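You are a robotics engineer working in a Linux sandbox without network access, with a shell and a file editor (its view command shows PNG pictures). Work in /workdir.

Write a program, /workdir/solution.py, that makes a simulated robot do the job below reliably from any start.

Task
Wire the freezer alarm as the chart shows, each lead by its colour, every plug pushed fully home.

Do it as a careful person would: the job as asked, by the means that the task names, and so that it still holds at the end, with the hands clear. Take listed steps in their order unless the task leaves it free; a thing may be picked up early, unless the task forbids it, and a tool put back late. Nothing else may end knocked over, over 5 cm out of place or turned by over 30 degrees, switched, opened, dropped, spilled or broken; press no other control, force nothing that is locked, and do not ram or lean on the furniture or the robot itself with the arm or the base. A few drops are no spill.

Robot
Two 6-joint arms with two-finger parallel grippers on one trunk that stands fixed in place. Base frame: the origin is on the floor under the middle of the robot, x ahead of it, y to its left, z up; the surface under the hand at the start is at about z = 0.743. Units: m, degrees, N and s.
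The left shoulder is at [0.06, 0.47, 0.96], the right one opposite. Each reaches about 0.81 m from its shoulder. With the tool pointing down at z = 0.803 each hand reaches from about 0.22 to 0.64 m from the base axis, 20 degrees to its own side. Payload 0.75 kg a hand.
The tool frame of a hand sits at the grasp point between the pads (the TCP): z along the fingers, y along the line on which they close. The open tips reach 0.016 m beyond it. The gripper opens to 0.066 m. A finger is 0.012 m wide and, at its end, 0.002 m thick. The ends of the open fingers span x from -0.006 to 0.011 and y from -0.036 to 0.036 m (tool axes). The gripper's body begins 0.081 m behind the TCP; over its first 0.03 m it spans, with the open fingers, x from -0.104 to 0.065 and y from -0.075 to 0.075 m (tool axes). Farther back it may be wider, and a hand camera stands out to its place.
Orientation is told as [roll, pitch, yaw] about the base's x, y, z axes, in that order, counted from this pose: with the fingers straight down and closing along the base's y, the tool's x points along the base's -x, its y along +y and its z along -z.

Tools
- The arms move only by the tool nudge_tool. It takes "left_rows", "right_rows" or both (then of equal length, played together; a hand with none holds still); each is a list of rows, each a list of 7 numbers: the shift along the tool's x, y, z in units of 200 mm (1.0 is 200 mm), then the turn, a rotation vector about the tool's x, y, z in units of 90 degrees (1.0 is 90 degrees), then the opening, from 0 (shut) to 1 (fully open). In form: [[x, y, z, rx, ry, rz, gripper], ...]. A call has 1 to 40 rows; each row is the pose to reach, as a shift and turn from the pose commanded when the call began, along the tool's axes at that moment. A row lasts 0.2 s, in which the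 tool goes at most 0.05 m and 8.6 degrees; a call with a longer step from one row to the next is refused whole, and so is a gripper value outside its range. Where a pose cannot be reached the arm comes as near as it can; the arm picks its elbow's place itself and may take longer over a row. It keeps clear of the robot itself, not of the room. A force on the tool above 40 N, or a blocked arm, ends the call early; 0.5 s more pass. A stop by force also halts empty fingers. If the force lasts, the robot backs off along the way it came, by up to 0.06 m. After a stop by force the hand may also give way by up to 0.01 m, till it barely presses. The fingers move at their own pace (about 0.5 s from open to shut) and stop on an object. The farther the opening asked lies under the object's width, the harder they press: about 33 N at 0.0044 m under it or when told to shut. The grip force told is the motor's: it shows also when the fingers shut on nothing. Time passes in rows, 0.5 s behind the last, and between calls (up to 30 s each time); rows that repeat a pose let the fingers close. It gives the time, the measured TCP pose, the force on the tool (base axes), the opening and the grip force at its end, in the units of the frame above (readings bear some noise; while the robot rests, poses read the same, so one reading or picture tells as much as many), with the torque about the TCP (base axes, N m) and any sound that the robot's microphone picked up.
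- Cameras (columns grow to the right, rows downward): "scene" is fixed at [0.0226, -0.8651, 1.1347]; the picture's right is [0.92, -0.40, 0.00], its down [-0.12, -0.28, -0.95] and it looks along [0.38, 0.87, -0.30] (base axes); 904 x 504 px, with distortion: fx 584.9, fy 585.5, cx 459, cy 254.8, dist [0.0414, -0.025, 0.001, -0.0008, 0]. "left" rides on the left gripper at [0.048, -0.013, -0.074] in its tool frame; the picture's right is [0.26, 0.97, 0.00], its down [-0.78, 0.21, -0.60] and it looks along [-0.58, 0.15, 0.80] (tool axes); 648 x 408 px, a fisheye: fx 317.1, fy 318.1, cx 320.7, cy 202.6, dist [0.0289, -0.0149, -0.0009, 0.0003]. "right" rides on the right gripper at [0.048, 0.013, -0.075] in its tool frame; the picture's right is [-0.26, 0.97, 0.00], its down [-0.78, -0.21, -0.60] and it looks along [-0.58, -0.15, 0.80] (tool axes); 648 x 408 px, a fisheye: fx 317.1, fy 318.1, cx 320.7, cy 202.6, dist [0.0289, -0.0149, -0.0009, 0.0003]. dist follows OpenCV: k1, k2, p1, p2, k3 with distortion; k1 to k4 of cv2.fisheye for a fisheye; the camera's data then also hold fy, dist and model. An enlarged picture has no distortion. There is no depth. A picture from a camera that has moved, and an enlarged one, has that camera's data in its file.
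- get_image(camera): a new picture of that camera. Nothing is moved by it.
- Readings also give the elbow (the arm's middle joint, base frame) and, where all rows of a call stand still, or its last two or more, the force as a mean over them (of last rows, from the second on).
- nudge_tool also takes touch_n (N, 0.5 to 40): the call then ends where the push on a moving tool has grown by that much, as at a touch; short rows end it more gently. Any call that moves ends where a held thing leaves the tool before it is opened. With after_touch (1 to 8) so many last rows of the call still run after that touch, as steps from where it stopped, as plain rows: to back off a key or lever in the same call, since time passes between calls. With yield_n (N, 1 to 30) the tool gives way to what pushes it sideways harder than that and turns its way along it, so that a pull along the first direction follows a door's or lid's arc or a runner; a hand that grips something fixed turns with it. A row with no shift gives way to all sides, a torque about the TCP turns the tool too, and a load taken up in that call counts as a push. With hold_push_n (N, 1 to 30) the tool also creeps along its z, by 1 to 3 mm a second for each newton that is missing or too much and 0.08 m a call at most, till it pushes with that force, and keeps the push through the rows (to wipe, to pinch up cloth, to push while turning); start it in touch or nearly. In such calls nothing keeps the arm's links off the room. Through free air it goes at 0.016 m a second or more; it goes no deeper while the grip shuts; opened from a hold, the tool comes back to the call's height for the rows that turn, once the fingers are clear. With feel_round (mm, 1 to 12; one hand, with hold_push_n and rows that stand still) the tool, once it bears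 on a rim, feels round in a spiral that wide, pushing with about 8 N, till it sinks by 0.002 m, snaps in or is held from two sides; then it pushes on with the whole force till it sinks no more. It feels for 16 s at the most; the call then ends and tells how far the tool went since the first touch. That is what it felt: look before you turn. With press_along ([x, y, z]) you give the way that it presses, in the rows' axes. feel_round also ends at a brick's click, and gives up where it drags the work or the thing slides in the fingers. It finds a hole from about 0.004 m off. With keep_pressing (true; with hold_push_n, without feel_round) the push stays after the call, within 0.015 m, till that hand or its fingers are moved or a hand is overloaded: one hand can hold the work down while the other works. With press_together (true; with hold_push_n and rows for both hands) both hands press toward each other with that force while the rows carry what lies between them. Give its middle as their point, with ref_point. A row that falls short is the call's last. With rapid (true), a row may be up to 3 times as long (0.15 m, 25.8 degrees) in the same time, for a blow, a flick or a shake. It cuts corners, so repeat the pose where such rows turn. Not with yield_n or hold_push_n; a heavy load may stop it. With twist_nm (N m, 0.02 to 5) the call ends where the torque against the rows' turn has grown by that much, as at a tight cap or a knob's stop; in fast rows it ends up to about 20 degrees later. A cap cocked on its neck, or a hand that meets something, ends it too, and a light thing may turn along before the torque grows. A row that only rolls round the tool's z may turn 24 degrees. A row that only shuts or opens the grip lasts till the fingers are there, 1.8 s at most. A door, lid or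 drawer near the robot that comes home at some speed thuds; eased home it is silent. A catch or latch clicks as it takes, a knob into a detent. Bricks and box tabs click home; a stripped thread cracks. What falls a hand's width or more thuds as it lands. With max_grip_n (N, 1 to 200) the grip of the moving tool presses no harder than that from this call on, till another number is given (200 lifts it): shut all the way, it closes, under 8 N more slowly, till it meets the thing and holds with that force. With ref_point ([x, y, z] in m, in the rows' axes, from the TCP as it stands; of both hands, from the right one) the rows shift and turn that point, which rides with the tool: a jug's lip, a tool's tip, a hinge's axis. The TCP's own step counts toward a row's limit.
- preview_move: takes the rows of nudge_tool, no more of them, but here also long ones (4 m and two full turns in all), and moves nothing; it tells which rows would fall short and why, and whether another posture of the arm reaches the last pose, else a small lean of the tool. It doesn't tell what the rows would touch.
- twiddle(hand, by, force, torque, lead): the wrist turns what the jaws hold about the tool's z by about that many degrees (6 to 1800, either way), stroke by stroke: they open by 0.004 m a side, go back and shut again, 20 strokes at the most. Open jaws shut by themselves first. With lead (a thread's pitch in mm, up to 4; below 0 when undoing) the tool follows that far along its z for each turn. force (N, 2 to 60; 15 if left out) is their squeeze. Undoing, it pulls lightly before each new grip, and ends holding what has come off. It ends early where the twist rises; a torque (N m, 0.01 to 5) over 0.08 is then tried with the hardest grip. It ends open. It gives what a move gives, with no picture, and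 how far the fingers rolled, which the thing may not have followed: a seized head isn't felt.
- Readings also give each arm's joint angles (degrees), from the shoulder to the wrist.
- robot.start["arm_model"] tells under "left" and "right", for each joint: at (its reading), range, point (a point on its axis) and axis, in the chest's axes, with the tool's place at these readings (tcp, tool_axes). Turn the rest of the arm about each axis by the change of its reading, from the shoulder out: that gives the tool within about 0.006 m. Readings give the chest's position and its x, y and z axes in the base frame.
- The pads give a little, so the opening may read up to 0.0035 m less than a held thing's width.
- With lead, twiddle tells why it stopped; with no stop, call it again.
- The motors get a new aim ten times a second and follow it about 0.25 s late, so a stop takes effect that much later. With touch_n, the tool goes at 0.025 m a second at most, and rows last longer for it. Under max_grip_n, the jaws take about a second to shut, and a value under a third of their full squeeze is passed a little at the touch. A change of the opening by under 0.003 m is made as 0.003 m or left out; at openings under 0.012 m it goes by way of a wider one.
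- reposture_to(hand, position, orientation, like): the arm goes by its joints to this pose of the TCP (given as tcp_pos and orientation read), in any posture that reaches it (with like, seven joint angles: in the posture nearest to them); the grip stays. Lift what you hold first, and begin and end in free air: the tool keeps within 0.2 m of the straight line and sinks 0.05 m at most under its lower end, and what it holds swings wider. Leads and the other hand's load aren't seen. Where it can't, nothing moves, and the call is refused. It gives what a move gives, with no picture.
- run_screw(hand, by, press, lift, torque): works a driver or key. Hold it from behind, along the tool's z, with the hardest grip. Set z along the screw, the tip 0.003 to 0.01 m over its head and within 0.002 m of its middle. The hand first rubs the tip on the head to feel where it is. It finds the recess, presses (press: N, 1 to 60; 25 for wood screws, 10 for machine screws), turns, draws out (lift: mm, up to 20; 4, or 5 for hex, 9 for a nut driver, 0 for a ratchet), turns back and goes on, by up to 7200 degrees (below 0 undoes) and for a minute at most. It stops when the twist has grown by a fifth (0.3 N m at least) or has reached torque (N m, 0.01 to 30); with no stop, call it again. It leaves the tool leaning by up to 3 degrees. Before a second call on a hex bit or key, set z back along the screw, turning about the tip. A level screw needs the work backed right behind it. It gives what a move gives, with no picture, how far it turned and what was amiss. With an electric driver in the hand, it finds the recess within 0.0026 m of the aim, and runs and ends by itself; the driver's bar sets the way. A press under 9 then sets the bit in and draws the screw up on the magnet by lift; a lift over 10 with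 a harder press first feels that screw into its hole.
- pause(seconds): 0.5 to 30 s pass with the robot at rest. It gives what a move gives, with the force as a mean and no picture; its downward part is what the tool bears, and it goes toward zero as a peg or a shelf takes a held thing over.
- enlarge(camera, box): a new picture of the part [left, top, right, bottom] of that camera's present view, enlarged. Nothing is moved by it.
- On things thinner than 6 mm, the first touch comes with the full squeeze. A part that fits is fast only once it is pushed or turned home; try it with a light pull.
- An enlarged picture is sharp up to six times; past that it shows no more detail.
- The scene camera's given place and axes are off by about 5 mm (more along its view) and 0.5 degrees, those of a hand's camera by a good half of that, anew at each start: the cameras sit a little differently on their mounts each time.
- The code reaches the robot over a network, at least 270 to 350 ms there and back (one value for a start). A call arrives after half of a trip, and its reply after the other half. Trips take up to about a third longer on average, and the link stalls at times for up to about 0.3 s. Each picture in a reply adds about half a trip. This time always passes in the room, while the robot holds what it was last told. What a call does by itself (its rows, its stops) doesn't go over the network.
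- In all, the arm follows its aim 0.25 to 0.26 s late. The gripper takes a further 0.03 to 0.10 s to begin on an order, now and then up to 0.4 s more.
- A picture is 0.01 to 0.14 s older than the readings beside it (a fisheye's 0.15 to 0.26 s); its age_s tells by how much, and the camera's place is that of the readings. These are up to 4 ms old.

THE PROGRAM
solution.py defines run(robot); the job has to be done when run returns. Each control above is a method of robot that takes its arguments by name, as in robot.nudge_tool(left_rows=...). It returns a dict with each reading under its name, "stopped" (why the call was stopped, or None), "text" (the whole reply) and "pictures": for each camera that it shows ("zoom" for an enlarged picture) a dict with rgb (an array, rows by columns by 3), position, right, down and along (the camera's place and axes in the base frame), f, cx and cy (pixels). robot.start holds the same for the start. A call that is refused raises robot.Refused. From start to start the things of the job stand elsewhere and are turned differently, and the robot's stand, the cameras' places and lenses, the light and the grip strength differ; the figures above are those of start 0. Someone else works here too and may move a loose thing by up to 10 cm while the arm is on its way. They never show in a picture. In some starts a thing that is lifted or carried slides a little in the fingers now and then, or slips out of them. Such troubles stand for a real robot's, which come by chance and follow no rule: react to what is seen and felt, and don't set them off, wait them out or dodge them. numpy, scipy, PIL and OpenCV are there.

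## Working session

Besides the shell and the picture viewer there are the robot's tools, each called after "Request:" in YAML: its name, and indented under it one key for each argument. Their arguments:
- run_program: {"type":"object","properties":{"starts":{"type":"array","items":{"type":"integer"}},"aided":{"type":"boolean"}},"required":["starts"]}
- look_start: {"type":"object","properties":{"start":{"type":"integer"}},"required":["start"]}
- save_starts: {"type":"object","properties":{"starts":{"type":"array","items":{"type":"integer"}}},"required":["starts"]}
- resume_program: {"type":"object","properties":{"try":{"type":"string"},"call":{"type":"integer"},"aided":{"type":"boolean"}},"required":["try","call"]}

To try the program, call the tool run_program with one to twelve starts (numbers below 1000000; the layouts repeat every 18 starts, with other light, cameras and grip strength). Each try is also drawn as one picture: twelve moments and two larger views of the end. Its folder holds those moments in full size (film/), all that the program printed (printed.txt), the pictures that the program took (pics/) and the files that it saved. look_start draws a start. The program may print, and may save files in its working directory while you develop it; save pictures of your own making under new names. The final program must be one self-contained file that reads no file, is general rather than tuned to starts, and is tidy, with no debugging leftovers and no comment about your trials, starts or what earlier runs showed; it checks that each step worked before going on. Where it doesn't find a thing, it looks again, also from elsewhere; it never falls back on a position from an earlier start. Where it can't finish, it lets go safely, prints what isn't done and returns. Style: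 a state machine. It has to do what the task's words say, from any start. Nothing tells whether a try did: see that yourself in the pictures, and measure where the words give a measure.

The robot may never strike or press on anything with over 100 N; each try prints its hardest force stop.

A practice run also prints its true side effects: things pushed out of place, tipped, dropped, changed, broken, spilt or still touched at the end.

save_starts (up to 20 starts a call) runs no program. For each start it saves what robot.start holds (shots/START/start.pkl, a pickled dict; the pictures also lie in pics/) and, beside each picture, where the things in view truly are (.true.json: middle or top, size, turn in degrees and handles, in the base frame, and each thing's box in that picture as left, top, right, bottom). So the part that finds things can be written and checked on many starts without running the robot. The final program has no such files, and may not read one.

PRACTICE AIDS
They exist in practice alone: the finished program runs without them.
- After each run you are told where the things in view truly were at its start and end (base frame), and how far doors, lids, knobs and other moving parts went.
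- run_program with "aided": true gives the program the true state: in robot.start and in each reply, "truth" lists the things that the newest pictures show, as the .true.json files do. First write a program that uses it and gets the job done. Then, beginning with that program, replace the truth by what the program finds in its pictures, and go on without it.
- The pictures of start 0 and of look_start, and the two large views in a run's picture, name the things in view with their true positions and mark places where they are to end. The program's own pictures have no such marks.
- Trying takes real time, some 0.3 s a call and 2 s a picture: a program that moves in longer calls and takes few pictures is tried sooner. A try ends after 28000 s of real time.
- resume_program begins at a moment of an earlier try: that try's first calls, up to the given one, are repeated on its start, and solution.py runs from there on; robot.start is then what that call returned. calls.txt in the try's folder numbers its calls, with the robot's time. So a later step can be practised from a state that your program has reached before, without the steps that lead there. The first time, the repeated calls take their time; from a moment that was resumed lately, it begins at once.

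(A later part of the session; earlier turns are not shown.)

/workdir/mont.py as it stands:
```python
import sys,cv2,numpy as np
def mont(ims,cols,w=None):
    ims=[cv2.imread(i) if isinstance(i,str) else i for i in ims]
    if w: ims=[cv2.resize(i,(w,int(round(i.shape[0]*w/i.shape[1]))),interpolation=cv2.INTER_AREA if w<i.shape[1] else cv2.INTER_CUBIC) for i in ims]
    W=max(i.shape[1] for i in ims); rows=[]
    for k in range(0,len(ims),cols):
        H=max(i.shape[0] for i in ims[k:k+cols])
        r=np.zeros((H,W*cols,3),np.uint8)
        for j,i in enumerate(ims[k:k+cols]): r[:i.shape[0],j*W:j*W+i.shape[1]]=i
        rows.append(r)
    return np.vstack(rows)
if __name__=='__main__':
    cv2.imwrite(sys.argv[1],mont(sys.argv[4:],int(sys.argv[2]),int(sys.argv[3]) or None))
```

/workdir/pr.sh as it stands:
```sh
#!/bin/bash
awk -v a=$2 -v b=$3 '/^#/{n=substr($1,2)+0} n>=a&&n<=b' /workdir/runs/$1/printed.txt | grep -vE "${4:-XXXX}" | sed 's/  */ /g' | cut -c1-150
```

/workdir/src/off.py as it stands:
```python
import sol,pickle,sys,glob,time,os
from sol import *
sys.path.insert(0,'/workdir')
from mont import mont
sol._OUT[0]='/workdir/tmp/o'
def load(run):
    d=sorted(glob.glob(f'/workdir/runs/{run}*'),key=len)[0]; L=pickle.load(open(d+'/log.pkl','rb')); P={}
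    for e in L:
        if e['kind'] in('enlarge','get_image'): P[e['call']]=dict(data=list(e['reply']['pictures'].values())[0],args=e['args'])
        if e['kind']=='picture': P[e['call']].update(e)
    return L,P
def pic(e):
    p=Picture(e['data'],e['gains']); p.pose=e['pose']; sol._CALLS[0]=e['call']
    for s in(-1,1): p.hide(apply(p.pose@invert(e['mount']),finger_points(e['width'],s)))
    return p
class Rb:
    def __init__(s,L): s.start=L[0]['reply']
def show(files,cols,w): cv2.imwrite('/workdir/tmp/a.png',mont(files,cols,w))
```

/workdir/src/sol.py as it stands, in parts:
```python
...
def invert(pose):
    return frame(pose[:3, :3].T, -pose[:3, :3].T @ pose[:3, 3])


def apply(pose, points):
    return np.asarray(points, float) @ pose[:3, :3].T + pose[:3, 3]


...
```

Request:
run_program:
  starts: [24,507,547,539,518,516]
  aided: true

```text
start 24: the program ran to its end; ended at 2220 s after 1222 calls; force stops 1, the hardest at 43 N; side effects: none; picture: runs/043_start24/film.png
truly, at the start (base frame, m): green lead middle [0.485, -0.036, 0.74]; green plug middle [0.661, 0.144, 0.744], turned -46.0 degrees; green plug middle [0.316, -0.224, 0.744], turned 132.0 degrees; yellow lead middle [0.521, 0.101, 0.741]; yellow plug middle [0.675, 0.249, 0.744], turned -51.0 degrees; yellow plug middle [0.375, -0.055, 0.744], turned 137.0 degrees; purple lead middle [0.35, -0.135, 0.742]; purple plug middle [0.57, -0.014, 0.744], turned -71.0 degrees; orange lead middle [0.506, 0.165, 0.74]; orange plug middle [0.765, 0.323, 0.744], turned -60.0 degrees; orange plug middle [0.246, 0.006, 0.744], turned 121.0 degrees; red lead middle [0.362, 0.004, 0.741]; red plug middle [0.484, 0.218, 0.744], turned -13.0 degrees; red plug middle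 [0.197, -0.185, 0.744], turned 137.0 degrees
truly, at the end (base frame, m): green lead middle [0.439, -0.121, 0.747]; green plug middle [0.604, 0.051, 0.744], turned 138.0 degrees; green plug middle [0.382, -0.213, 0.783], turned -138.0 degrees; yellow lead middle [0.351, -0.046, 0.744]; yellow plug middle [0.518, 0.075, 0.744], turned -61.0 degrees; yellow plug middle [0.318, -0.146, 0.746], turned -98.0 degrees; purple lead middle [0.188, -0.126, 0.74]; purple plug middle [0.343, 0.069, 0.744], turned -51.0 degrees; orange lead middle [0.493, 0.118, 0.749]; orange plug middle [0.707, 0.292, 0.744], turned -63.0 degrees; orange plug middle [0.483, -0.123, 0.782], turned -138.0 degrees; red lead middle [0.327, 0.014, 0.738]; red plug middle [0.344, 0.167, 0.67], turned -12.0 degrees; red plug middle [0.191, -0.172, 0.744], turned 138.0 degrees; wiring chart middle [0.641, -0.329, 0.919], turned -140.0 degrees
,158) 100deg s1.15; (-35,-215) -100deg s1.02;
#1207 purple (-248,-22) 84deg s1.17;
#1207 STATE choose
#1207 PULL green end [-61.  158.5 -38.5] False
#1207 PULL yellow end [ -79.  -153.5  -38.5] True
#1207 STATE pull
#1207 JOB yellow [ -94.78 -182.85] -133.09 -> None right tilt 12.00 roll 0.00 along 0.43 cost 12.00 SPOT [-144.35 -213.07] -133
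#1218 cord moved [-3.14  2.36  0.  ] at [ 0.14 -1.32  0.62 -0.34 -0.55 -0.28] width 1.60
#1220 STATE let_go
#1222 STATE scan
DEV LIMIT
  ................................................................................................................................................................................................................................................................................................................................................................................................................................................................................................................................................................................................................................................................................................................................................................................................................................................................................................................................................................................................................................................................................................................................................................................................................................................................................................................................................................................................................................................................................................................................................................................................................................................................................................................................................................................................................................................................................................................................................................................................................................................................................
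real 2300 cpu 162

start 507: the program ran to its end; ended at 1452 s after 896 calls; force stops 0; side effects: none; picture: runs/043_start507/film.png
truly, at the start (base frame, m): green lead middle [0.331, -0.018, 0.75]; green plug middle [0.311, 0.236, 0.754], turned 5.0 degrees; green plug middle [0.353, -0.271, 0.754], turned -175.0 degrees; yellow lead middle [0.454, 0.238, 0.75]; yellow plug middle [0.405, 0.446, 0.754], turned 13.0 degrees; yellow plug middle [0.503, 0.029, 0.754], turned -167.0 degrees; purple lead middle [0.445, 0.015, 0.751]; purple plug middle [0.405, 0.263, 0.754], turned 15.0 degrees; purple plug middle [0.472, -0.235, 0.754], turned -165.0 degrees; orange lead middle [0.295, 0.191, 0.75]; orange plug middle [0.288, 0.495, 0.754], turned 1.0 degrees; orange plug middle [0.302, -0.113, 0.754], turned -179.0 degrees; red lead middle [0.45, 0.008, 0.75]; red plug middle [0.361, 0.241, 0.754], turned 10.0 degrees; red plug middle [0.533, -0.228, 0.754], turned -166.0 degrees
truly, at the end (base frame, m): green lead middle [0.411, 0.0, 0.77]; green plug middle [0.507, 0.15, 0.792], turned -82.0 degrees; green plug middle [0.547, -0.117, 0.793], turned -82.0 degrees; yellow lead middle [0.397, 0.178, 0.769]; yellow plug middle [0.488, 0.279, 0.792], turned -82.0 degrees; yellow plug middle [0.514, 0.106, 0.792], turned -82.0 degrees; purple lead middle [0.427, -0.088, 0.768]; purple plug middle [0.52, 0.061, 0.792], turned 98.0 degrees; purple plug middle [0.561, -0.216, 0.792], turned 98.0 degrees; orange lead middle [0.379, 0.201, 0.768]; orange plug middle [0.468, 0.417, 0.792], turned -81.0 degrees; orange plug middle [0.527, 0.017, 0.793], turned -82.0 degrees; red lead middle [0.465, -0.216, 0.771]; red plug middle [0.531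, -0.029, 0.792], turned 101.0 degrees; red plug middle [0.573, -0.315, 0.792], turned -83.0 degrees
.01]
#888 plug purple support 0.60 filled 1.00 0.00 moved [ 2.46 -0.02  0.   -0.    0.   -0.08]
#888 SEATED the BELL box [ 0.46 -0.02  0.   -0.    0.   -0.08]
#888 STATE inspect
#891 STATE check
#892 labels -380 support 0.98 moved [ 0.48  0.14  0.4  -0.01 -0.    0.01]
#892 plug red support 0.53 filled 1.00 0.00 moved [ 2.99 -0.04  0.   -0.    0.   -1.27]
#892 SEATED the BATTERY box [ 0.99 -0.04  0.   -0.    0.   -1.27]
#892 STATE inspect
#892 STATE finish
All plugs are home.
  .........................................................................................................................................................................................................................................................................................................................................................................................................................................................................................................................................................................................................................................................................................................................................................................................................................................................................................................................................................................................................................................................................................................................................................................................................................................................................................................................................................................................................................................................................................................................................................................................................................................................................................................................................................................................................................................................................................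.......................................................................................................................................................................................
real 1837 cpu 72

start 547: the program ran to its end; ended at 1197 s after 729 calls; force stops 0; side effects: none; picture: runs/043_start547/film.png
truly, at the start (base frame, m): green lead middle [0.399, -0.077, 0.74]; green plug middle [0.416, 0.177, 0.743], turned -4.0 degrees; green plug middle [0.384, -0.33, 0.743], turned 176.0 degrees; yellow lead middle [0.429, 0.207, 0.74]; yellow plug middle [0.445, 0.421, 0.743], turned -4.0 degrees; yellow plug middle [0.414, -0.006, 0.743], turned 176.0 degrees; purple lead middle [0.451, 0.043, 0.74]; purple plug middle [0.504, 0.291, 0.743], turned -12.0 degrees; purple plug middle [0.401, -0.206, 0.743], turned 168.0 degrees; orange lead middle [0.384, 0.272, 0.74]; orange plug middle [0.442, 0.566, 0.743], turned -12.0 degrees; orange plug middle [0.304, -0.019, 0.743], turned 171.0 degrees; red lead middle [0.382, 0.102, 0.74]; red plug middle [0.348, 0.344, 0.743], turned 26.0 degrees; red plug middle [0.368, -0.148, 0.743], turned -178.0 degrees
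truly, at the end (base frame, m): green lead middle [0.411, 0.021, 0.755]; green plug middle [0.543, 0.143, 0.782], turned -97.0 degrees; green plug middle [0.509, -0.125, 0.782], turned -97.0 degrees; yellow lead middle [0.446, 0.185, 0.758]; yellow plug middle [0.56, 0.272, 0.782], turned -97.0 degrees; yellow plug middle [0.537, 0.098, 0.782], turned -97.0 degrees; purple lead middle [0.43, -0.035, 0.76]; purple plug middle [0.532, 0.054, 0.782], turned -98.0 degrees; purple plug middle [0.496, -0.224, 0.782], turned -97.0 degrees; orange lead middle [0.433, 0.225, 0.755]; orange plug middle [0.577, 0.411, 0.782], turned -97.0 degrees; orange plug middle [0.526, 0.009, 0.782], turned -98.0 degrees; red lead middle [0.39, -0.164, 0.758]; red plug middle [0.518, -0.035, 0.782], turned -97.0 degrees; red plug middle [0.481, -0.323, 0.782], turned -97.0 degrees
#719   push 20.00 [9.63 0.13 0.69] F 18.69 w 11.80 
#720   push 22.00 [9.63 0.22 0.66] F 21.54 w 11.80 
#721   push 24.00 [10.44  0.42  1.36] F 27.99 w 11.80 
#721 STATE release
#724 STATE check
#725 labels -380 support 1.00 moved [ 0.12  0.7   0.14 -0.04 -0.01  0.01]
#725 plug red support 0.54 filled 1.00 0.00 moved [ 2.67 -0.01  0.    0.    0.    0.66]
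#725 SEATED the BATTERY box [ 0.67 -0.01  0.    0.    0.    0.66]
#725 STATE inspect
#725 STATE finish
All plugs are home.
  ................................................................................................................................................................................................................................................................................................................................................................................................................................................................................................................................................................................................................................................................................................................................................................................................................................................................................................................................................................................................................................................................................................................................................................................................................................................................................................................................................................................................................................................................................................................................................................................................................................................................................................................................................................................................................................................................................................................................................................................................................................................................................
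real 1504 cpu 49

start 539: the program ran to its end; ended at 965 s after 613 calls; force stops 0; side effects: none; picture: runs/043_start539/film.png
truly, at the start (base frame, m): green lead middle [0.337, -0.205, 0.753]; green plug middle [0.318, 0.048, 0.756], turned 5.0 degrees; green plug middle [0.358, -0.458, 0.756], turned -175.0 degrees; yellow lead middle [0.411, 0.053, 0.753]; yellow plug middle [0.401, 0.266, 0.756], turned 3.0 degrees; yellow plug middle [0.421, -0.161, 0.756], turned -177.0 degrees; purple lead middle [0.443, -0.078, 0.753]; purple plug middle [0.432, 0.176, 0.756], turned 3.0 degrees; purple plug middle [0.456, -0.331, 0.756], turned -177.0 degrees; orange lead middle [0.34, 0.016, 0.753]; orange plug middle [0.359, 0.319, 0.756], turned 1.0 degrees; orange plug middle [0.329, -0.287, 0.756], turned 175.0 degrees; red lead middle [0.364, -0.064, 0.754]; red plug middle [0.31, 0.181, 0.756], turned 7.0 degrees; red plug middle [0.414, -0.31, 0.756], turned -173.0 degrees
truly, at the end (base frame, m): green lead middle [0.416, -0.1, 0.771]; green plug middle [0.519, 0.044, 0.795], turned -84.0 degrees; green plug middle [0.544, -0.225, 0.795], turned -85.0 degrees; yellow lead middle [0.415, 0.065, 0.77]; yellow plug middle [0.507, 0.173, 0.795], turned -85.0 degrees; yellow plug middle [0.523, -0.001, 0.795], turned -84.0 degrees; purple lead middle [0.449, -0.154, 0.771]; purple plug middle [0.527, -0.046, 0.795], turned -85.0 degrees; purple plug middle [0.554, -0.325, 0.795], turned -85.0 degrees; orange lead middle [0.393, 0.101, 0.767]; orange plug middle [0.494, 0.312, 0.795], turned -84.0 degrees; orange plug middle [0.532, -0.091, 0.795], turned -85.0 degrees; red lead middle [0.437, -0.291, 0.77]; red plug middle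 [0.534, -0.136, 0.795], turned -85.0 degrees; red plug middle [0.56, -0.424, 0.795], turned -85.0 degrees
.01]
#605 plug purple support 0.50 filled 1.00 0.00 moved [ 2.68  0.01  0.   -0.    0.   -0.32]
#605 SEATED the BELL box [ 0.68  0.01  0.   -0.    0.   -0.32]
#605 STATE inspect
#608 STATE check
#609 labels -380 support 1.00 moved [ 0.13  0.52 -0.52 -0.01 -0.01  0.01]
#609 plug red support 0.55 filled 1.00 0.00 moved [ 2.66 -0.15  0.    0.    0.    0.77]
#609 SEATED the BATTERY box [ 0.66 -0.15  0.    0.    0.    0.77]
#609 STATE inspect
#609 STATE finish
All plugs are home.
  ...................................................................................................................................................................................................................................................................................................................................................................................................................................................................................................................................................................................................................................................................................................................................................................................................................................................................................................................................................................................................................................................................................................................................................................................................................................................................................................................................................................................................................................................................................................................................................................................................................................................................................................................................................................................................................................................................................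.............................................................................................................................................................................................
real 1233 cpu 45

start 518: the program ran to its end; ended at 1074 s after 683 calls; force stops 0; side effects: none; picture: runs/043_start518/film.png
truly, at the start (base frame, m): green lead middle [0.289, -0.192, 0.74]; green plug middle [0.302, 0.061, 0.743], turned -3.0 degrees; green plug middle [0.278, -0.446, 0.743], turned 177.0 degrees; yellow lead middle [0.357, -0.081, 0.741]; yellow plug middle [0.34, 0.132, 0.743], turned 5.0 degrees; yellow plug middle [0.375, -0.294, 0.743], turned -177.0 degrees; purple lead middle [0.413, -0.296, 0.74]; purple plug middle [0.464, -0.048, 0.743], turned -10.0 degrees; purple plug middle [0.364, -0.546, 0.743], turned 169.0 degrees; orange lead middle [0.345, -0.028, 0.74]; orange plug middle [0.431, 0.261, 0.743], turned -16.0 degrees; orange plug middle [0.261, -0.318, 0.743], turned 166.0 degrees; red lead middle [0.355, -0.292, 0.741]; red plug middle [0.485, -0.098, 0.749], turned -59.0 degrees; red plug middle [0.317, -0.534, 0.743], turned 176.0 degrees
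truly, at the end (base frame, m): green lead middle [0.371, -0.185, 0.758]; green plug middle [0.497, -0.058, 0.782], turned -94.0 degrees; green plug middle [0.479, -0.328, 0.782], turned -94.0 degrees; yellow lead middle [0.397, -0.025, 0.76]; yellow plug middle [0.505, 0.071, 0.782], turned -93.0 degrees; yellow plug middle [0.494, -0.103, 0.782], turned -93.0 degrees; purple lead middle [0.389, -0.244, 0.766]; purple plug middle [0.491, -0.148, 0.782], turned 86.0 degrees; purple plug middle [0.472, -0.427, 0.782], turned 86.0 degrees; orange lead middle [0.388, 0.035, 0.757]; orange plug middle [0.514, 0.211, 0.782], turned -94.0 degrees; orange plug middle [0.488, -0.193, 0.782], turned -94.0 degrees; red lead middle [0.364, -0.371, 0.756]; red plug middle [0.482, -0.238, 0.782], turned -94.0 degrees; red plug middle [0.463, -0.527, 0.782], turned -94.0 degrees
 push 18.00 [10.29 -0.28  0.65] F 24.52 w 11.60 
#674   push 20.00 [11.12 -0.3   0.84] F 24.14 w 11.60 
#675   push 22.00 [11.94 -0.44  0.46] F 26.54 w 11.60 
#675 STATE release
#678 STATE check
#679 labels -380 support 0.99 moved [ 0.01  0.7   0.31 -0.08 -0.01  0.05]
#679 plug red support 0.68 filled 1.00 0.00 moved [ 2.6  -0.01  0.   -0.    0.    0.14]
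#679 SEATED the BATTERY box [ 0.6  -0.01  0.   -0.    0.    0.14]
#679 STATE inspect
#679 STATE finish
All plugs are home.
  ................................................................................................................................................................................................................................................................................................................................................................................................................................................................................................................................................................................................................................................................................................................................................................................................................................................................................................................................................................................................................................................................................................................................................................................................................................................................................................................................................................................................................................................................................................................................................................................................................................................................................................................................................................................................................................................................................................................................................................................................................................................................................
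real 1384 cpu 45

start 516: the program ran to its end; ended at 952 s after 606 calls; force stops 0; side effects: none; picture: runs/043_start516/film.png
truly, at the start (base frame, m): green lead middle [0.288, -0.28, 0.746]; green plug middle [0.339, -0.031, 0.749], turned -11.0 degrees; green plug middle [0.238, -0.529, 0.749], turned 169.0 degrees; yellow lead middle [0.471, 0.076, 0.746]; yellow plug middle [0.531, 0.281, 0.75], turned -16.0 degrees; yellow plug middle [0.405, -0.128, 0.75], turned 160.0 degrees; purple lead middle [0.475, -0.246, 0.746]; purple plug middle [0.484, 0.007, 0.749], turned -2.0 degrees; purple plug middle [0.467, -0.5, 0.749], turned 178.0 degrees; orange lead middle [0.426, 0.046, 0.746]; orange plug middle [0.438, 0.35, 0.75], turned -2.0 degrees; orange plug middle [0.415, -0.258, 0.75], turned 178.0 degrees; red lead middle [0.399, -0.285, 0.746]; red plug middle [0.389, -0.033, 0.75], turned 2.0 degrees; red plug middle [0.409, -0.536, 0.75], turned -178.0 degrees
truly, at the end (base frame, m): green lead middle [0.405, -0.193, 0.765]; green plug middle [0.536, -0.072, 0.788], turned -96.0 degrees; green plug middle [0.507, -0.34, 0.788], turned -96.0 degrees; yellow lead middle [0.435, -0.019, 0.765]; yellow plug middle [0.549, 0.057, 0.788], turned -96.0 degrees; yellow plug middle [0.531, -0.117, 0.788], turned -96.0 degrees; purple lead middle [0.399, -0.284, 0.763]; purple plug middle [0.526, -0.161, 0.788], turned -96.0 degrees; purple plug middle [0.496, -0.44, 0.788], turned -97.0 degrees; orange lead middle [0.429, 0.019, 0.758]; orange plug middle [0.564, 0.197, 0.788], turned -96.0 degrees; orange plug middle [0.521, -0.206, 0.788], turned -96.0 degrees; red lead middle [0.388, -0.38, 0.763]; red plug middle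 [0.514, -0.251, 0.788], turned -96.0 degrees; red plug middle [0.483, -0.539, 0.788], turned -96.0 degrees
.   -0.   -0.  ]
#598 plug purple support 0.66 filled 1.00 0.00 moved [ 2.53 -0.06  0.    0.    0.   -0.07]
#598 SEATED the BELL box [ 0.53 -0.06  0.    0.    0.   -0.07]
#598 STATE inspect
#601 STATE check
#602 labels -380 support 1.00 moved [ 0.18 -0.36  0.05 -0.07 -0.01  0.03]
#602 plug red support 0.54 filled 1.00 0.00 moved [2.78 0.05 0.   0.01 0.   0.17]
#602 SEATED the BATTERY box [0.78 0.05 0.   0.01 0.   0.17]
#602 STATE inspect
#602 STATE finish
All plugs are home.
  ..................................................................................................................................................................................................................................................................................................................................................................................................................................................................................................................................................................................................................................................................................................................................................................................................................................................................................................................................................................................................................................................................................................................................................................................................................................................................................................................................................................................................................................................................................................................................................................................................................................................................................................................................................................................................................................................................................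..............................................................................................................................................................................................
real 1143 cpu 43
```

```bash
cd /workdir && python3 summ.py '043_start24' | cut -c1-230 | head -90
```

```text
== /workdir/runs/043_start24
Neither arm can reach the LAMP box.
Neither arm can reach the WHITE FREEZER box.
Neither arm can reach the BATTERY box.
#109 yellow [-135 -78] -84 -> B R t-12 r30 a-13 c39 SPOT [-136 -100] 0 held(-14.0,1.4)
#141 yellow [-146 -105] 20 -> B R t-12 r0 a-14 c40 SPOT [-137 -93] 30 !!#151TIGHT PATH 0.0 held(-15.3,-4.1)
#168 yellow [-160 0] -121 -> None R t-12 r0 a-0 c25 SPOT [-107 28] -122
#193 yellow [-140 -92] -20 -> B R t-12 r10 a-14 c39 SPOT [-123 -62] 60 !!#203TIGHT PATH 0.8 held(-22.8,-0.4)
#220 yellow [-123 -69] 60 -> B R t0 r0 a-14 c40 SPOT [-123 -37] 60 held(-15.2,-4.8)
#247 yellow [-144 85] -120 -> None L t-12 r0 a-0 c25 SPOT [-131 113] -121
#270 yellow [-132 -46] 20 -> B L t36 r0 a-13 c40 SPOT [-117 -43] 30 held(-13.6,-1.4)
#297 yellow [-126 -47] 36 -> B R t24 r0 a-13 c40 SPOT [-117 -43] 30 held(-12.4,-3.6)
#324 yellow [-134 106] -113 -> None L t-12 r0 a-0 c24 SPOT [-140 133] -113
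#346 yellow [-130 -44] 4 -> B R t0 r10 a-14 c41 SPOT [-117 -43] 30 held(-15.1,-3.4)
#373 yellow [-126 -52] 36 -> B R t12 r0 a-13 c40 SPOT [-117 -43] 30 held(-14.3,-3.2)
#400 yellow [-136 101] -107 -> None L t-12 r0 a-0 c25 SPOT [-140 128] -108
#421 yellow [-130 -43] 4 -> B R t0 r10 a-14 c41 SPOT [-117 -43] 30 held(-14.0,-3.8)
#448 orange [-266 -132] -100 -> LAMP L t24 r0 a-13 c40 SPOT [-117 -157] -30 held(-14.0,-3.5)
#475 orange [-128 -153] -28 -> LAMP R t30 r0 a-13 c28 held(-11.4,-3.2) !!push: the right arm was stopped the force on the tool passed its limit at 43 N ( | in[3.3 0.9 0.0] snap16N@16.2 18N@16.6 S=0.7
#530 yellow [-128 -51] 36 -> B R t12 r0 a-13 c40 SPOT [-117 -68] 30 held(-13.5,-2.4)
#557 red [-258 177] 124 -> DC IN L t-12 r-10 a-14 c39 SPOT [-230 14] 90 held(-13.4,-2.9)
#585 purple [-90 -134] 87 -> None R t-12 r0 a-0 c22 SPOT [-110 -260] 88
#606 yellow [-192 -65] -109 -> None L t0 r0 a0 c3 SPOT [-257 -39] -109
#627 purple [-54 -126] 56 -> None R t12 r0 a0 c21 SPOT [-166 -134] 57
#648 yellow [-188 -70] 4 -> B R t-12 r20 a-13 c39 SPOT [-103 -112] 60 held(-15.0,-0.9)
#675 purple [-134 -66] 68 -> BELL L t-12 r-30 a-13 c55 SPOT [-203 -37] 60 held(-12.6,0.4)
#702 yellow [-188 -130] 28 -> B R t-12 r20 a-13 c39 SPOT [-123 -87] 60 held(-14.7,-0.2)
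#729 purple [-208 -42] 68 -> BELL L t-12 r-30 a-13 c47 SPOT [-223 -12] 60 held(-13.2,1.0)
#756 purple [-249 -73] 65 -> None L t0 r0 a0 c0 SPOT [-263 -100] 65
#777 purple [-248 -56] 68 -> BELL L t-12 r-30 a-13 c39 SPOT [-230 -36] 90 held(-12.7,0.6)
#805 purple [-231 -45] 84 -> BELL L t-12 r-20 a-13 c39 SPOT [-230 -36] 90 held(-13.5,-1.3)
#833 purple [-228 -46] 84 -> BELL L t-12 r-20 a-13 c39 SPOT [-230 -36] 90 held(-13.4,-1.2)
#861 purple [-227 -45] 84 -> BELL L t-12 r-20 a-13 c39 SPOT [-230 -36] 90 held(-14.3,-1.2)
#888 purple [-229 -46] 84 -> BELL L t-12 r-20 a-13 c39 SPOT [-230 -36] 90 held(-13.4,-1.3)
#916 purple [-228 -48] 84 -> BELL L t-12 r-20 a-13 c39 SPOT [-230 -36] 90 held(-14.2,-1.2)
#944 purple [-228 -47] 84 -> BELL L t-12 r-20 a-13 c39 SPOT [-230 -36] 90 held(-14.6,-1.3)
#972 purple [-229 -45] 84 -> BELL L t-12 r-20 a-13 c39 SPOT [-230 -36] 90 held(-14.5,-1.0)
#999 purple [-227 -45] 84 -> BELL L t-12 r-20 a-13 c39 SPOT [-230 -36] 90 held(-13.6,-1.3)
#1027 purple [-227 -46] 84 -> BELL L t-12 r-20 a-13 c39 SPOT [-230 -36] 90 held(-13.8,-1.3)
#1055 yellow [-137 68] -131 -> None L t-12 r0 a-0 c18 SPOT [-206 77] -132
#1078 yellow [-129 -104] 60 -> B R t-12 r10 a-14 c39 SPOT [-123 -87] 60 held(-15.1,-3.6)
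#1105 purple [-226 -45] 84 -> BELL L t-12 r-20 a-13 c39 SPOT [-250 -11] 90 held(-14.1,-1.0)
#1132 yellow [-128 -101] 68 -> B R t-12 r10 a-14 c39 SPOT [-123 -87] 60 held(-16.0,-2.4)
#1159 purple [-247 -20] 84 -> BELL L t-12 r-20 a-13 c39 SPOT [-250 -11] 90 held(-14.7,-0.9)
#1186 yellow [-156 -160] 56 -> None R t0 r0 a0 c0 SPOT [-109 -188] 57
#1207 yellow [-94 -182] -133 -> None R t12 r0 a0 c12 SPOT [-144 -213] -133 !!DEV LIMIT !!real 2300 cpu 162
```

View /workdir/runs/043_start24/film.png

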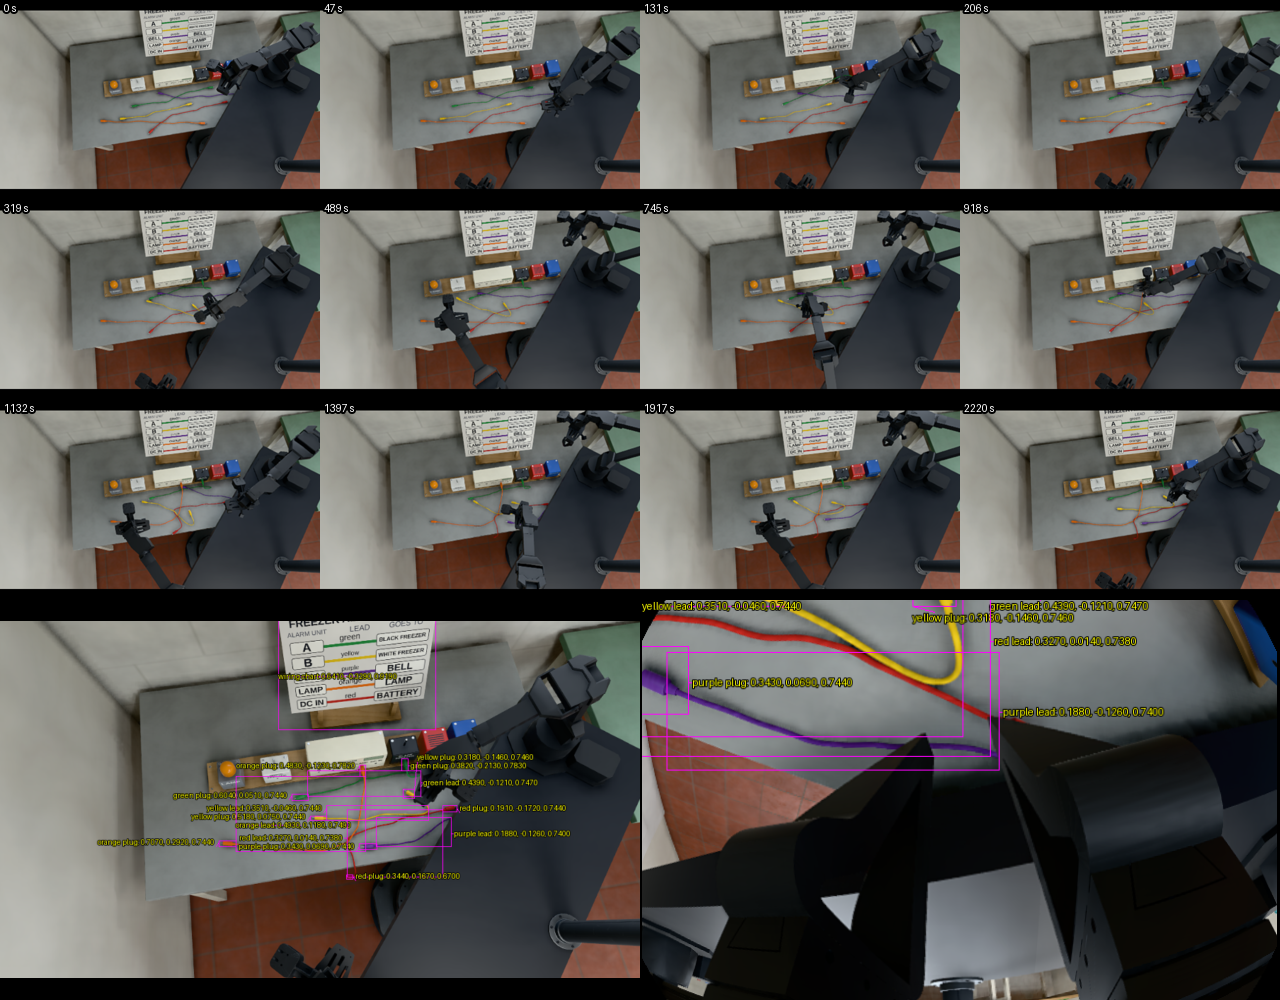

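```bash
cd /workdir && python3 summ.py '043_start5*' | cut -c1-260
```

```text
== /workdir/runs/043_start507
#52 red [-39 -289] -84 -> BATTERYb R t24 r16 a-14 c16 held(-14.6,0.7) !!align: the plug has slid in the fingers
#147 red [-114 51] 92 -> DC IN R t30 r-8 a-14 c38 held(-15.7,0.1) !!align: the plug has slid in the fingers
#184 red [-149 28] 84 -> DC IN R t30 r0 a-13 c14 held(-12.6,-0.5) !!align: the plug has slid in the fingers
#222 red [-162 -284] 93 -> None R t0 r0 a0 c0 SPOT [-83 -410] 93
#244 red [-109 -111] 76 -> DC IN R t30 r0 a-13 c10 held(-16.7,0.6) !!align: the plug has slid in the fingers
#282 red [-173 -95] 92 -> DC IN R t-12 r-30 a-13 c39 SPOT [-170 -86] 90 held(-11.8,2.2)
#310 red [-160 -179] 110 -> None R t0 r0 a0 c0 SPOT [-185 -266] 111
#388 yellow [-35 -28] -92 -> B R t-12 r30 a-13 c47 SPOT [-170 -14] -90 held(-16.1,1.9)
#516 purple [-108 47] 84 -> BELL L t18 r-8 a-13 c30 held(-14.3,-1.4) !!carry: the plug cannot reach its socket as it is held
#854 inspect LAMPb=0.9 WHITE=0.8 A=0.8 B=0.7 BELL=0.7 DC IN=0.7 BLACK=1.1 BELLb=0.4 BATTERYb=0.9 !!All plugs are home. !!real 1837 cpu 72
== /workdir/runs/043_start516
#564 inspect LAMPb=0.9 WHITE=0.9 A=0.7 B=0.8 BELL=0.8 LAMP=0.7 DC IN=0.9 BELLb=0.5 BATTERYb=0.7 !!All plugs are home. !!real 1143 cpu 43
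== /workdir/runs/043_start518
#105 red [-41 42] 68 -> DC IN R t18 r-16 a-14 c38 held(-11.8,-2.5) | in[2.0 0.6 -0.0] 20N@9.2 S=-2.5 REGRIP#153 | in[6.8 -0.0 0.1] snap14N@9.5 20N@10.7 S=2.0
#590 inspect LAMPb=0.8 WHITE=0.8 A=0.8 B=0.8 BELL=0.6 LAMP=0.8 DC IN=-0.2 REGRIP#620 | in[10.5 -0.0 0.4] 25N@15.5 DC IN=0.8 BELLb=0.7 BATTERYb=0.2 REGRIP#658 | in[8.7 -0.1 0.8] 22N@11.9 BATTERYb=0.6 !!All plugs are home. !!real 1384 cpu 45
== /workdir/runs/043_start539
#571 inspect LAMPb=1.3 WHITE=1.0 A=0.8 B=0.7 BELL=0.6 DC IN=0.8 BLACK=0.8 BELLb=0.6 BATTERYb=0.6 !!All plugs are home. !!real 1233 cpu 45
== /workdir/runs/043_start547
#374 red [-154 -218] -76 -> BATTERYb R t30 r0 a-13 c6 held(-12.3,-2.7) | in[0.2 0.3 -0.0] snap10N@8.9 18N@10. S=0.1 REGRIP#415 | in[7.8 0.1 1.2] 22N@9.9 S=0.2
#445 red [-223 29] 100 -> DC IN L t30 r0 a-19 c39 held(-22.2,0.9) !!grasp: the red plug sits badly in the fingers
#578 orange [-164 477] 92 -> LAMPb L t18 r0 a-13 c10 held(-14.8,-3.3) | in[1.3 -0.1 0.5] snap15N@15.1 21N@16.3 S=0.1 REGRIP#624 | in[14.3 0.3 0.0] 22N@16.6 S=1.2
#645 inspect WHITE=0.9 A=0.6 B=0.8 BELL=0.6 LAMP=0.8 DC IN=1.1 BLACK=0.4 BELLb=0.1 REGRIP#678 | in[13.4 0.0 0.8] 22N@15.1 BELLb=0.3 BATTERYb=0.0 REGRIP#703 | in[7.8 0.1 1.2] 24N@10.4 BATTERYb=0.6 !!All plugs are home. !!real 1504 cpu 49
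```

```bash
cd /workdir/src && cat > t30.py <<'E'
from off import *
L,P=load(sys.argv[1]); col=sys.argv[2]
B=[e['board'] for e in L if e['kind']=='picture'][-1]
last=[]
for e in L:
    for t in e.get('reply',{}).get('truth') or []:
        if t['name']==col+' plug':
            p=apply(invert(B),np.array(t['centre'])*1000)
            if all(np.linalg.norm(p-q)>12 for q in last[-3:]): last.append(p); print(e['call'],p.round(),end=' | ')
E
python3 t30.py 043_start24 red; echo; cd .. ; ./pr.sh 043_start507 0 90 'labels|step' | cut -c1-200 | grep -v STATE | grep -v '^#[0-9]* calibration' | head -70
```

```text
0 [-250.  187.  -38.] | 0 [-148. -297.  -38.] | 569 [-249.  180.  -12.] | 571 [-247.  180.   51.] | 572 [-214.    2.   53.] | 572 [-141. -306.  -38.] | 573 [-214.    4.  -25.] | 575 [-220.    5.  -38.] | 576 [-280.   47.  -38.] | 576 [-149. -306.  -38.] | 661 [-288.   41. -101.] | 689 [-164. -299.  -38.] | 690 [-299.   47. -104.] | 1067 [-307.   49. -113.] | 
#7 board guess [530. 40. 785.] 8 6.17
#10 fingers 0.98 [ 0.68 -2.35 -0.48 0.16 0.11 -0.35]
#28 fingers 0.99 [-6.24 -3.33 6.16 0.12 0.06 0.35]
#43 bars (np.float64(0.034183768935028926), ['green', 'yellow', 'purple', 'orange', 'red'])
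#44 bars (np.float64(0.03357767154823603), ['green', 'yellow', 'purple', 'orange', 'red'])
#44 chart scores [0.84 0.87 0.86 0.93 0.89] [0.71 0.67 0.55 0.49 0.46]
#44 chart scores [0.88 0.91 0.95 0.85 0.78] [0.62 0.72 0.66 0.63 0.62]
The red lead joins the alarm's DC IN and the BATTERY box
The orange lead joins the LAMP box and the alarm's LAMP
The yellow lead joins the WHITE FREEZER box and the alarm's B
The green lead joins the alarm's A and the BLACK FREEZER box
The purple lead joins the alarm's BELL and the BELL box
#52 red (-143,202) 92deg s1.17; (-40,-289) -84deg s1.16;
#52 orange (-252,-138) -100deg s1.22; (-180,464) 84deg s1.15;
#52 yellow (-71,396) 92deg s1.11; (-34,-27) -92deg s1.03;
#52 green (-196,200) 84deg s1.20; (-225,-302) -92deg s1.17;
#52 purple (-102,-284) -84deg s1.20; (-100,212) 100deg s1.18;
#52 JOB red [ -39.5 -289. ] -84.00 -> the BATTERY box right tilt 24.00 roll 16.00 along -14.50 cost 16.73 
#56 plug red support 0.81 filled 1.00 0.00 moved [ 3.4 -0.7 -3.55 0. -3.99 -0.59]
#58 plug red support 0.64 filled 0.91 0.00 moved [-2.62 -0.43 3.38 0. 3.36 0.57]
#59 descend 13 [-0.93 -0.5 1.75 0.77 -0.45 -0.29] plug z -0.51
#60 descend 6 [ 0.89 -0.62 -1.16 -0.09 0.36 0.2 ] plug z -0.51
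#61 descend 0 [-0.39 0.11 -2.32 -0. 0.29 -0.29] plug z -0.51
#62 descend again [-0.4 0.21 -2.28 -0.01 0.28 -0.29]
#65 plug red support 0.86 filled 0.91 0.00 moved [ 1.38 -0.35 -2.26 -0. -0.52 -0.13]
#65 held: tips at [-14.65 0.32 0.77] tilt 23.48 width 11.80
#70 plug red support 0.92 filled 1.00 0.00 moved [ 0.63 -0.68 0.22 0. -2.43 -0.68]
#70 held: tips at [-15.25 0.5 1.2 ] tilt 21.05 width 11.80
#70 TIP [-22.55 -0.79 -1.38] was [-22.7 -0.62 -1.27] angles [-2.11 -0.55]
#75 plug red support 0.96 filled 1.00 0.00 moved [ 0.03 -0.62 0.04 0. -0.27 -0.51]
#75 held: tips at [-15.27 0.48 1.23] tilt 20.78 width 11.80
#75 TIP [-9.52 -0.36 -0.22] was [-9.37 -0.3 -0.41] angles [0.01 0.22]
align: the plug has slid in the fingers
#90 red (-109,-368) -36deg s1.16; (-112,57) 100deg s1.14;
#90 orange (-251,-138) -92deg s1.21; (-180,464) 84deg s1.15;
#90 yellow (-71,398) 92deg s1.14; (-34,-28) -92deg s1.01;
#90 green (-195,200) 84deg s1.20; (-225,-302) -92deg s1.16;
#90 purple (-104,-287) -84deg s1.20; (-97,214) 92deg s1.16;
#90 JOB red [-109. -367.5] -36.00 -> the BATTERY box right tilt 24.00 roll 0.00 along -13.45 cost 7.67 
```

```bash
cd /workdir && for d in runs/02[5-9]_* runs/03*_* runs/04*_*; do s=${d##*start}; echo "$s $(grep -h ' fingers [01]' $d/printed.txt | head -2 | sed 's/.*\[//; s/\]//' | awk '{printf "%5.1f %5.1f %5.1f | ", $1,$2,$3}') w: $(grep -h 'held: tips' $d/printed.txt | awk '{print $NF}' | sort | uniq -c | sort -rn | head -3 | awk '{printf "%s ",$2}')"; done | grep '|' | sort -n -u -k1,1; ls runs/043_start507 | head -20; ls runs/043_start507/pics | head -30
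```

```text
0   6.1   0.8  -6.2 |   0.2  -3.4  -4.3 |  w: 11.50 11.30 13.10 
1   1.0  -1.2   1.0 |  -1.6   1.0   0.3 |  w: 11.40 11.80 
2  -4.2   0.0   5.4 |   1.8  -1.3   0.7 |  w: 11.60 
3   0.7   1.1  -2.8 |  -3.1  -1.5   2.5 |  w: 11.70 11.30 
4  -3.4   4.3   5.6 |  -1.6   2.9  -1.6 |  w: 11.60 11.40 11.70 
5  -2.4  -0.8   4.0 |  -1.4  -0.2  -2.6 |  w: 11.80 11.50 11.30 
6  -1.1  -3.8   4.3 |  -3.7   1.6   3.0 |  w: 11.50 11.20 11.80 
7   3.0   1.7   3.1 |   1.9  -1.4  -3.6 |  w: 11.50 11.30 11.70 
8  -4.4   1.7   8.4 |   1.5   0.3  -1.4 |  w: 11.50 11.30 12.60 
9  -0.1   0.0  -1.9 |  -3.5  -1.5  -0.8 |  w: 11.80 11.60 11.50 
10   0.7  -1.4  -2.0 |  -3.0   0.9  -3.4 |  w: 11.80 11.50 11.30 
11  -2.5   6.0   5.4 |  -0.6  -0.8  -0.8 |  w: 11.50 11.40 
12   0.7  -0.4  -1.0 |  -1.9  -2.0   0.8 |  w: 11.60 11.90 
13  -2.5   0.2   0.3 |   4.6   2.7  -6.1 |  w: 11.70 11.80 11.60 
14   5.0  -0.7  -1.9 |   0.6   1.0   3.2 |  w: 11.60 11.20 
15  -3.0   2.1   5.8 |  -0.9   0.2  -2.8 |  w: 11.50 11.20 11.90 
16   0.2  -0.3   1.6 |   2.2  -1.2  -2.4 |  w: 11.80 11.50 
17   1.1   0.8  -1.6 |   0.4   4.1   0.7 |  w: 11.50 11.30 11.20 
18  -1.0  -0.2   0.9 |  -0.3  -1.1  -4.7 |  w: 11.50 11.20 
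19  -1.7   0.9   8.1 |  -4.1  -1.3   6.5 |  w: 11.50 11.30 
20  -0.0   1.2  -1.4 |  -0.0   2.4   1.2 |  w: 11.60 11.30 
21  -4.4   3.4   5.5 |  -1.6   0.4   0.6 |  w: 11.50 
22  -2.5   0.0   1.6 |   1.8   1.3  -1.4 |  w: 11.50 12.90 11.90 
23  -3.2   0.3   8.4 |  -4.0   0.1   4.5 |  w: 
24  -0.2   0.9  -5.6 |  -0.0  -0.0   0.0 |  w: 
25  -0.1  -0.1  -1.6 |   2.7  -2.5  -2.8 |  w: 
26  -2.1  -0.0   7.1 |  -4.3  -0.7   2.3 |  w: 11.60 11.40 11.20 
27   3.5   1.6   3.5 |  -1.2  -2.5  -0.8 |  w: 11.60 11.20 
28   1.4   2.6  -0.6 |   0.0  -0.5  -2.8 |  w: 
29  -6.9   3.6   7.7 |   0.8  -0.4   1.7 |  w: 11.50 11.30 
30  -2.0  -1.8   0.8 |   3.4   3.1  -3.7 |  w: 11.40 11.60 11.30 
31   0.4   0.6   5.3 |  -0.6  -1.1  -1.3 |  w: 
32  -1.4   1.5   5.5 |   0.9  -0.7  -0.9 |  w: 11.80 11.40 
33   2.3   2.3  -0.6 |   1.0   2.8  -1.0 |  w: 11.60 
34   1.0   1.7  -1.4 |  -1.5   0.4  -2.2 |  w: 11.70 11.40 
35  -3.3  -0.9   1.1 |  -1.5   1.5   1.6 |  w: 11.50 11.70 11.40 
42  -1.3  -0.2  -1.3 |  -0.6  -0.0  -0.1 |  w: 11.60 11.40 11.20 
507   0.7  -2.4  -0.5 |  -6.2  -3.3   6.2 |  w: 11.80 11.50 11.20 
516  -2.1  -0.2   3.4 |  -0.3   1.7  -1.4 |  w: 11.40 11.70 
518  -3.4   3.8   5.0 |  -5.2  -2.3   2.1 |  w: 11.60 11.30 11.90 
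539   1.1   3.0  -2.1 |  -6.8  -0.8   1.4 |  w: 11.50 11.80 
547   2.3  -1.1   0.1 |   1.9   0.6  -0.3 |  w: 11.50 11.80 
calls.txt
film
film.png
fit_0012_L.jpg
fit_0014_L.jpg
fit_0016_L.jpg
fit_0018_L.jpg
fit_0021_L.jpg
fit_0023_L.jpg
fit_0025_L.jpg
fit_0030_L.jpg
fit_0032_L.jpg
fit_0034_L.jpg
fit_0036_L.jpg
fit_0038_L.jpg
fit_0040_L.jpg
fit_0044_chart.jpg
fit_0052_map.jpg
fit_0052_table.jpg
fit_0056_P.jpg
000_left.json
000_left.png
000_right.json
000_right.png
000_scene.json
000_scene.png
006_scene.json
006_scene.png
007_left.json
007_left.png
008_right.json
008_right.png
012_zoom.json
012_zoom.png
015_zoom.json
015_zoom.png
017_zoom.json
017_zoom.png
020_zoom.json
020_zoom.png
023_zoom.json
023_zoom.png
027_zoom.json
027_zoom.png
030_zoom.json
030_zoom.png
032_zoom.json
032_zoom.png
036_zoom.json
036_zoom.png
```

```bash
cd /workdir; grep -E 'JOB|descend (0|again)|held: tips|align:|STATE lay' runs/043_start507/printed.txt | sed 's/  */ /g' | cut -c1-150 | awk '/JOB/{n=0} /held/{n++; if(n>3) next} {print}' | head -100
```

```text
#52 JOB red [ -39.5 -289. ] -84.00 -> the BATTERY box right tilt 24.00 roll 16.00 along -14.50 cost 16.73 
#61 descend 0 [-0.39 0.11 -2.32 -0. 0.29 -0.29] plug z -0.51
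#62 descend again [-0.4 0.21 -2.28 -0.01 0.28 -0.29]
#65 held: tips at [-14.65 0.32 0.77] tilt 23.48 width 11.80
#70 held: tips at [-15.25 0.5 1.2 ] tilt 21.05 width 11.80
#75 held: tips at [-15.27 0.48 1.23] tilt 20.78 width 11.80
align: the plug has slid in the fingers
#75 STATE lay_down
#90 JOB red [-109. -367.5] -36.00 -> the BATTERY box right tilt 24.00 roll 0.00 along -13.45 cost 7.67 
#99 descend 0 [-0.35 0.76 -2.5 0.77 0.28 -0.24] plug z -1.19
#100 descend again [-0.55 1.1 -2.38 0.74 0.17 -0.51]
#103 held: tips at [-11.61 0.25 -2.15] tilt 25.46 width 11.50
#108 held: tips at [-12.38 0.43 -1.86] tilt 22.88 width 11.50
#113 held: tips at [-12.46 0.46 -1.77] tilt 22.81 width 11.50
#147 JOB red [-114. 51.5] 92.00 -> the alarm's DC IN right tilt 30.00 roll -8.00 along -14.18 cost 38.23 
#156 descend 0 [-0.18 -0.1 -0.51 -0.18 0.7 0.3 ] plug z 0.66
#159 held: tips at [-15.73 0.29 0.19] tilt 25.88 width 11.80
#164 held: tips at [-16.61 0.4 1.07] tilt 24.87 width 11.20
#169 held: tips at [-16.79 0.42 1.22] tilt 24.68 width 11.20
align: the plug has slid in the fingers
#169 STATE lay_down
#184 JOB red [-149.5 28.5] 84.00 -> the alarm's DC IN right tilt 30.00 roll 0.00 along -13.48 cost 14.40 
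#193 descend 0 [-0.1 -0.48 -3.43 -0.12 0.61 0.5 ] plug z 0.34
#194 descend again [-2.04 -1.56 -2.29 0.02 0.4 0.59]
#197 held: tips at [-12.63 0.09 -0.52] tilt 29.40 width 11.80
#202 held: tips at [-14.61 0.46 1.19] tilt 26.73 width 11.80
#207 held: tips at [-14.95 0.53 1.52] tilt 26.10 width 11.80
align: the plug has slid in the fingers
#207 STATE lay_down
#222 JOB red [-162.52 -284.36] 93.41 -> None right tilt 0.00 roll 0.00 along 0.00 cost 0.00 SPOT [ -83.35 -410.39] 93
#244 JOB red [-109.5 -111.5] 76.00 -> the alarm's DC IN right tilt 30.00 roll 0.00 along -13.48 cost 10.93 
#253 descend 0 [-1.91 -1.55 -2.82 0.32 -0.19 0.1 ] plug z 0.47
#254 descend again [-2.7 -2.52 -1.7 0.97 -0.95 0.35]
#257 held: tips at [-16.77 0.29 0.64] tilt 28.86 width 11.50
#262 held: tips at [-17.34 0.4 1.17] tilt 28.28 width 11.50
#267 held: tips at [-17.39 0.43 1.21] tilt 28.20 width 11.50
align: the plug has slid in the fingers
#267 STATE lay_down
#282 JOB red [-173. -95.5] 92.00 -> the alarm's DC IN right tilt -12.00 roll -30.00 along -13.52 cost 39.00 SPOT [-170. -86.] 90
#291 descend 0 [-1.05 0.16 -3.7 -0.09 -0.14 -0.8 ] plug z -1.58
#292 descend again [-1.39 -0.26 -3.54 -0.05 -0.24 -0.97]
#295 held: tips at [-11.87 0.25 2.24] tilt -13.86 width 11.50
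#295 STATE lay_down
#310 JOB red [-160.51 -179.21] 110.78 -> None right tilt 0.00 roll 0.00 along 0.00 cost 0.00 SPOT [-185.48 -266.12] 111
#332 JOB red [-195.5 -200.5] 84.00 -> the alarm's DC IN right tilt 30.00 roll 0.00 along -13.48 cost 8.93 
#341 descend 0 [ 0.56 0.35 -3.31 -0.11 -0.34 0.32] plug z -1.50
#342 descend again [ 0.52 -0.14 -3.18 -0.06 -0.35 0.41]
#345 held: tips at [-13.12 0.3 -1.92] tilt 31.92 width 11.80
#350 held: tips at [-13.89 0.42 -1.33] tilt 31.31 width 11.80
#355 held: tips at [-13.84 0.38 -1.4 ] tilt 31.44 width 11.80
#388 JOB yellow [-35.5 -28. ] -92.00 -> the alarm's B right tilt -12.00 roll 30.00 along -13.52 cost 47.08 SPOT [-170. -14.] -90
#397 descend 0 [ 1.9 0.9 0.23 -0. 0.26 -0.03] plug z 0.92
#400 held: tips at [-16.18 0.05 1.91] tilt -19.74 width 11.50
#400 STATE lay_down
#415 JOB yellow [-173.5 -5. ] -100.00 -> the alarm's B left tilt 30.00 roll 0.00 along -13.48 cost 6.19 
#424 descend 0 [ 0.13 0.69 -0.75 0.23 0.22 -0.36] plug z -0.04
#427 held: tips at [-13.45 -0.3 -2.45] tilt 27.99 width 11.50
#432 held: tips at [-12.76 -0.13 -2.75] tilt 28.58 width 11.50
#437 held: tips at [-13.09 -0.1 -2.53] tilt 27.62 width 11.50
#466 JOB yellow [-70.5 372.5] 60.00 -> the WHITE FREEZER box left tilt 30.00 roll 0.00 along -13.48 cost 4.70 
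#475 descend 0 [-0.1 0.4 0.01 0.05 -0.46 -0.47] plug z 1.11
#478 held: tips at [-13.88 -0.38 -2.35] tilt 29.51 width 11.80
#483 held: tips at [-11.99 -0.03 -3.45] tilt 31.36 width 11.80
#488 held: tips at [-12.39 -0.11 -3.2 ] tilt 30.30 width 11.80
#516 JOB purple [-108.5 47.5] 84.00 -> the alarm's BELL left tilt 18.00 roll -8.00 along -13.87 cost 30.79 
#525 descend 0 [-0.62 -0.23 -0.54 0.19 0.71 0.06] plug z 0.11
#528 held: tips at [-14.39 -0.41 -1.46] tilt 13.22 width 11.50
#528 STATE lay_down
#543 JOB purple [-111. 126.5] 92.00 -> the alarm's BELL left tilt 30.00 roll 0.00 along -13.48 cost 18.72 
#552 descend 0 [-0.81 -0.82 -0.06 -0.04 1.28 -0.2 ] plug z -0.11
#555 held: tips at [-10.2 -0.31 -4.5 ] tilt 29.58 width 11.80
#560 held: tips at [-10.1 -0.25 -4.56] tilt 30.11 width 11.80
#565 held: tips at [-10.58 -0.24 -4.29] tilt 28.79 width 11.80
#593 JOB purple [-145. -369.5] -108.00 -> the BELL box right tilt 30.00 roll 0.00 along -10.48 cost 16.70 
#602 descend 0 [ 0.42 -1.1 -5.73 -0.6 0.47 0.13] plug z -1.27
#603 descend again [ 0.43 -1.36 -4.9 -1.27 0.79 0.28]
#606 held: tips at [-12.29 0.25 -0.03] tilt 31.33 width 11.80
#611 held: tips at [-11.99 0.27 -0.47] tilt 31.15 width 11.80
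#616 held: tips at [-11.94 0.27 -0.47] tilt 31.15 width 11.80
#647 JOB green [-196. 198.5] 84.00 -> the alarm's A left tilt 30.00 roll 0.00 along -13.48 cost 4.70 
#656 descend 0 [-0.27 -0.82 -0.33 0.24 0.96 0.2 ] plug z -0.11
#659 held: tips at [-13.46 -0.36 -2.43] tilt 26.98 width 11.50
#664 held: tips at [-13.76 -0.31 -2.31] tilt 26.63 width 11.50
#669 held: tips at [-14.43 -0.49 -1.76] tilt 25.96 width 11.50
#701 JOB green [-228. -296.5] -92.00 -> the BLACK FREEZER box right tilt 30.00 roll 0.00 along -13.48 cost 4.70 
#710 descend 0 [-0.42 -0.65 -2.17 0.13 0.29 0.08] plug z -1.37
#711 descend again [-0.53 -0.68 -2.05 -0.11 0.49 0.15]
#714 held: tips at [-12.1 0.24 -2.19] tilt 30.15 width 11.50
#719 held: tips at [-12.56 0.34 -2.07] tilt 28.96 width 11.50
#724 held: tips at [-12.93 0.39 -1.78] tilt 28.39 width 11.50
#755 JOB orange [-180.5 463.5] 84.00 -> the LAMP box left tilt 30.00 roll 0.00 along -13.48 cost 8.78 
#764 descend 0 [ 0.05 -0.33 0.09 0.27 0.04 -0.01] plug z 0.70
#767 held: tips at [-13.55 -0.32 -2.65] tilt 28.63 width 11.50
#772 held: tips at [-12.33 -0.12 -3.61] tilt 29.93 width 11.50
#777 held: tips at [-12.7 -0.23 -3.25] tilt 28.57 width 11.50
#804 JOB orange [-251.5 -134.5] -100.00 -> the alarm's LAMP right tilt 30.00 roll 0.00 along -13.48 cost 18.98 
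#813 descend 0 [-0.02 -0.83 -0.93 -0.15 -0.2 -0.27] plug z -0.46
#816 held: tips at [-13.2 0.24 -2.21] tilt 29.33 width 11.80
#821 held: tips at [-13.45 0.16 -2.05] tilt 30.11 width 11.80
#826 held: tips at [-14.86 0.4 -0.88] tilt 27.47 width 11.80
```

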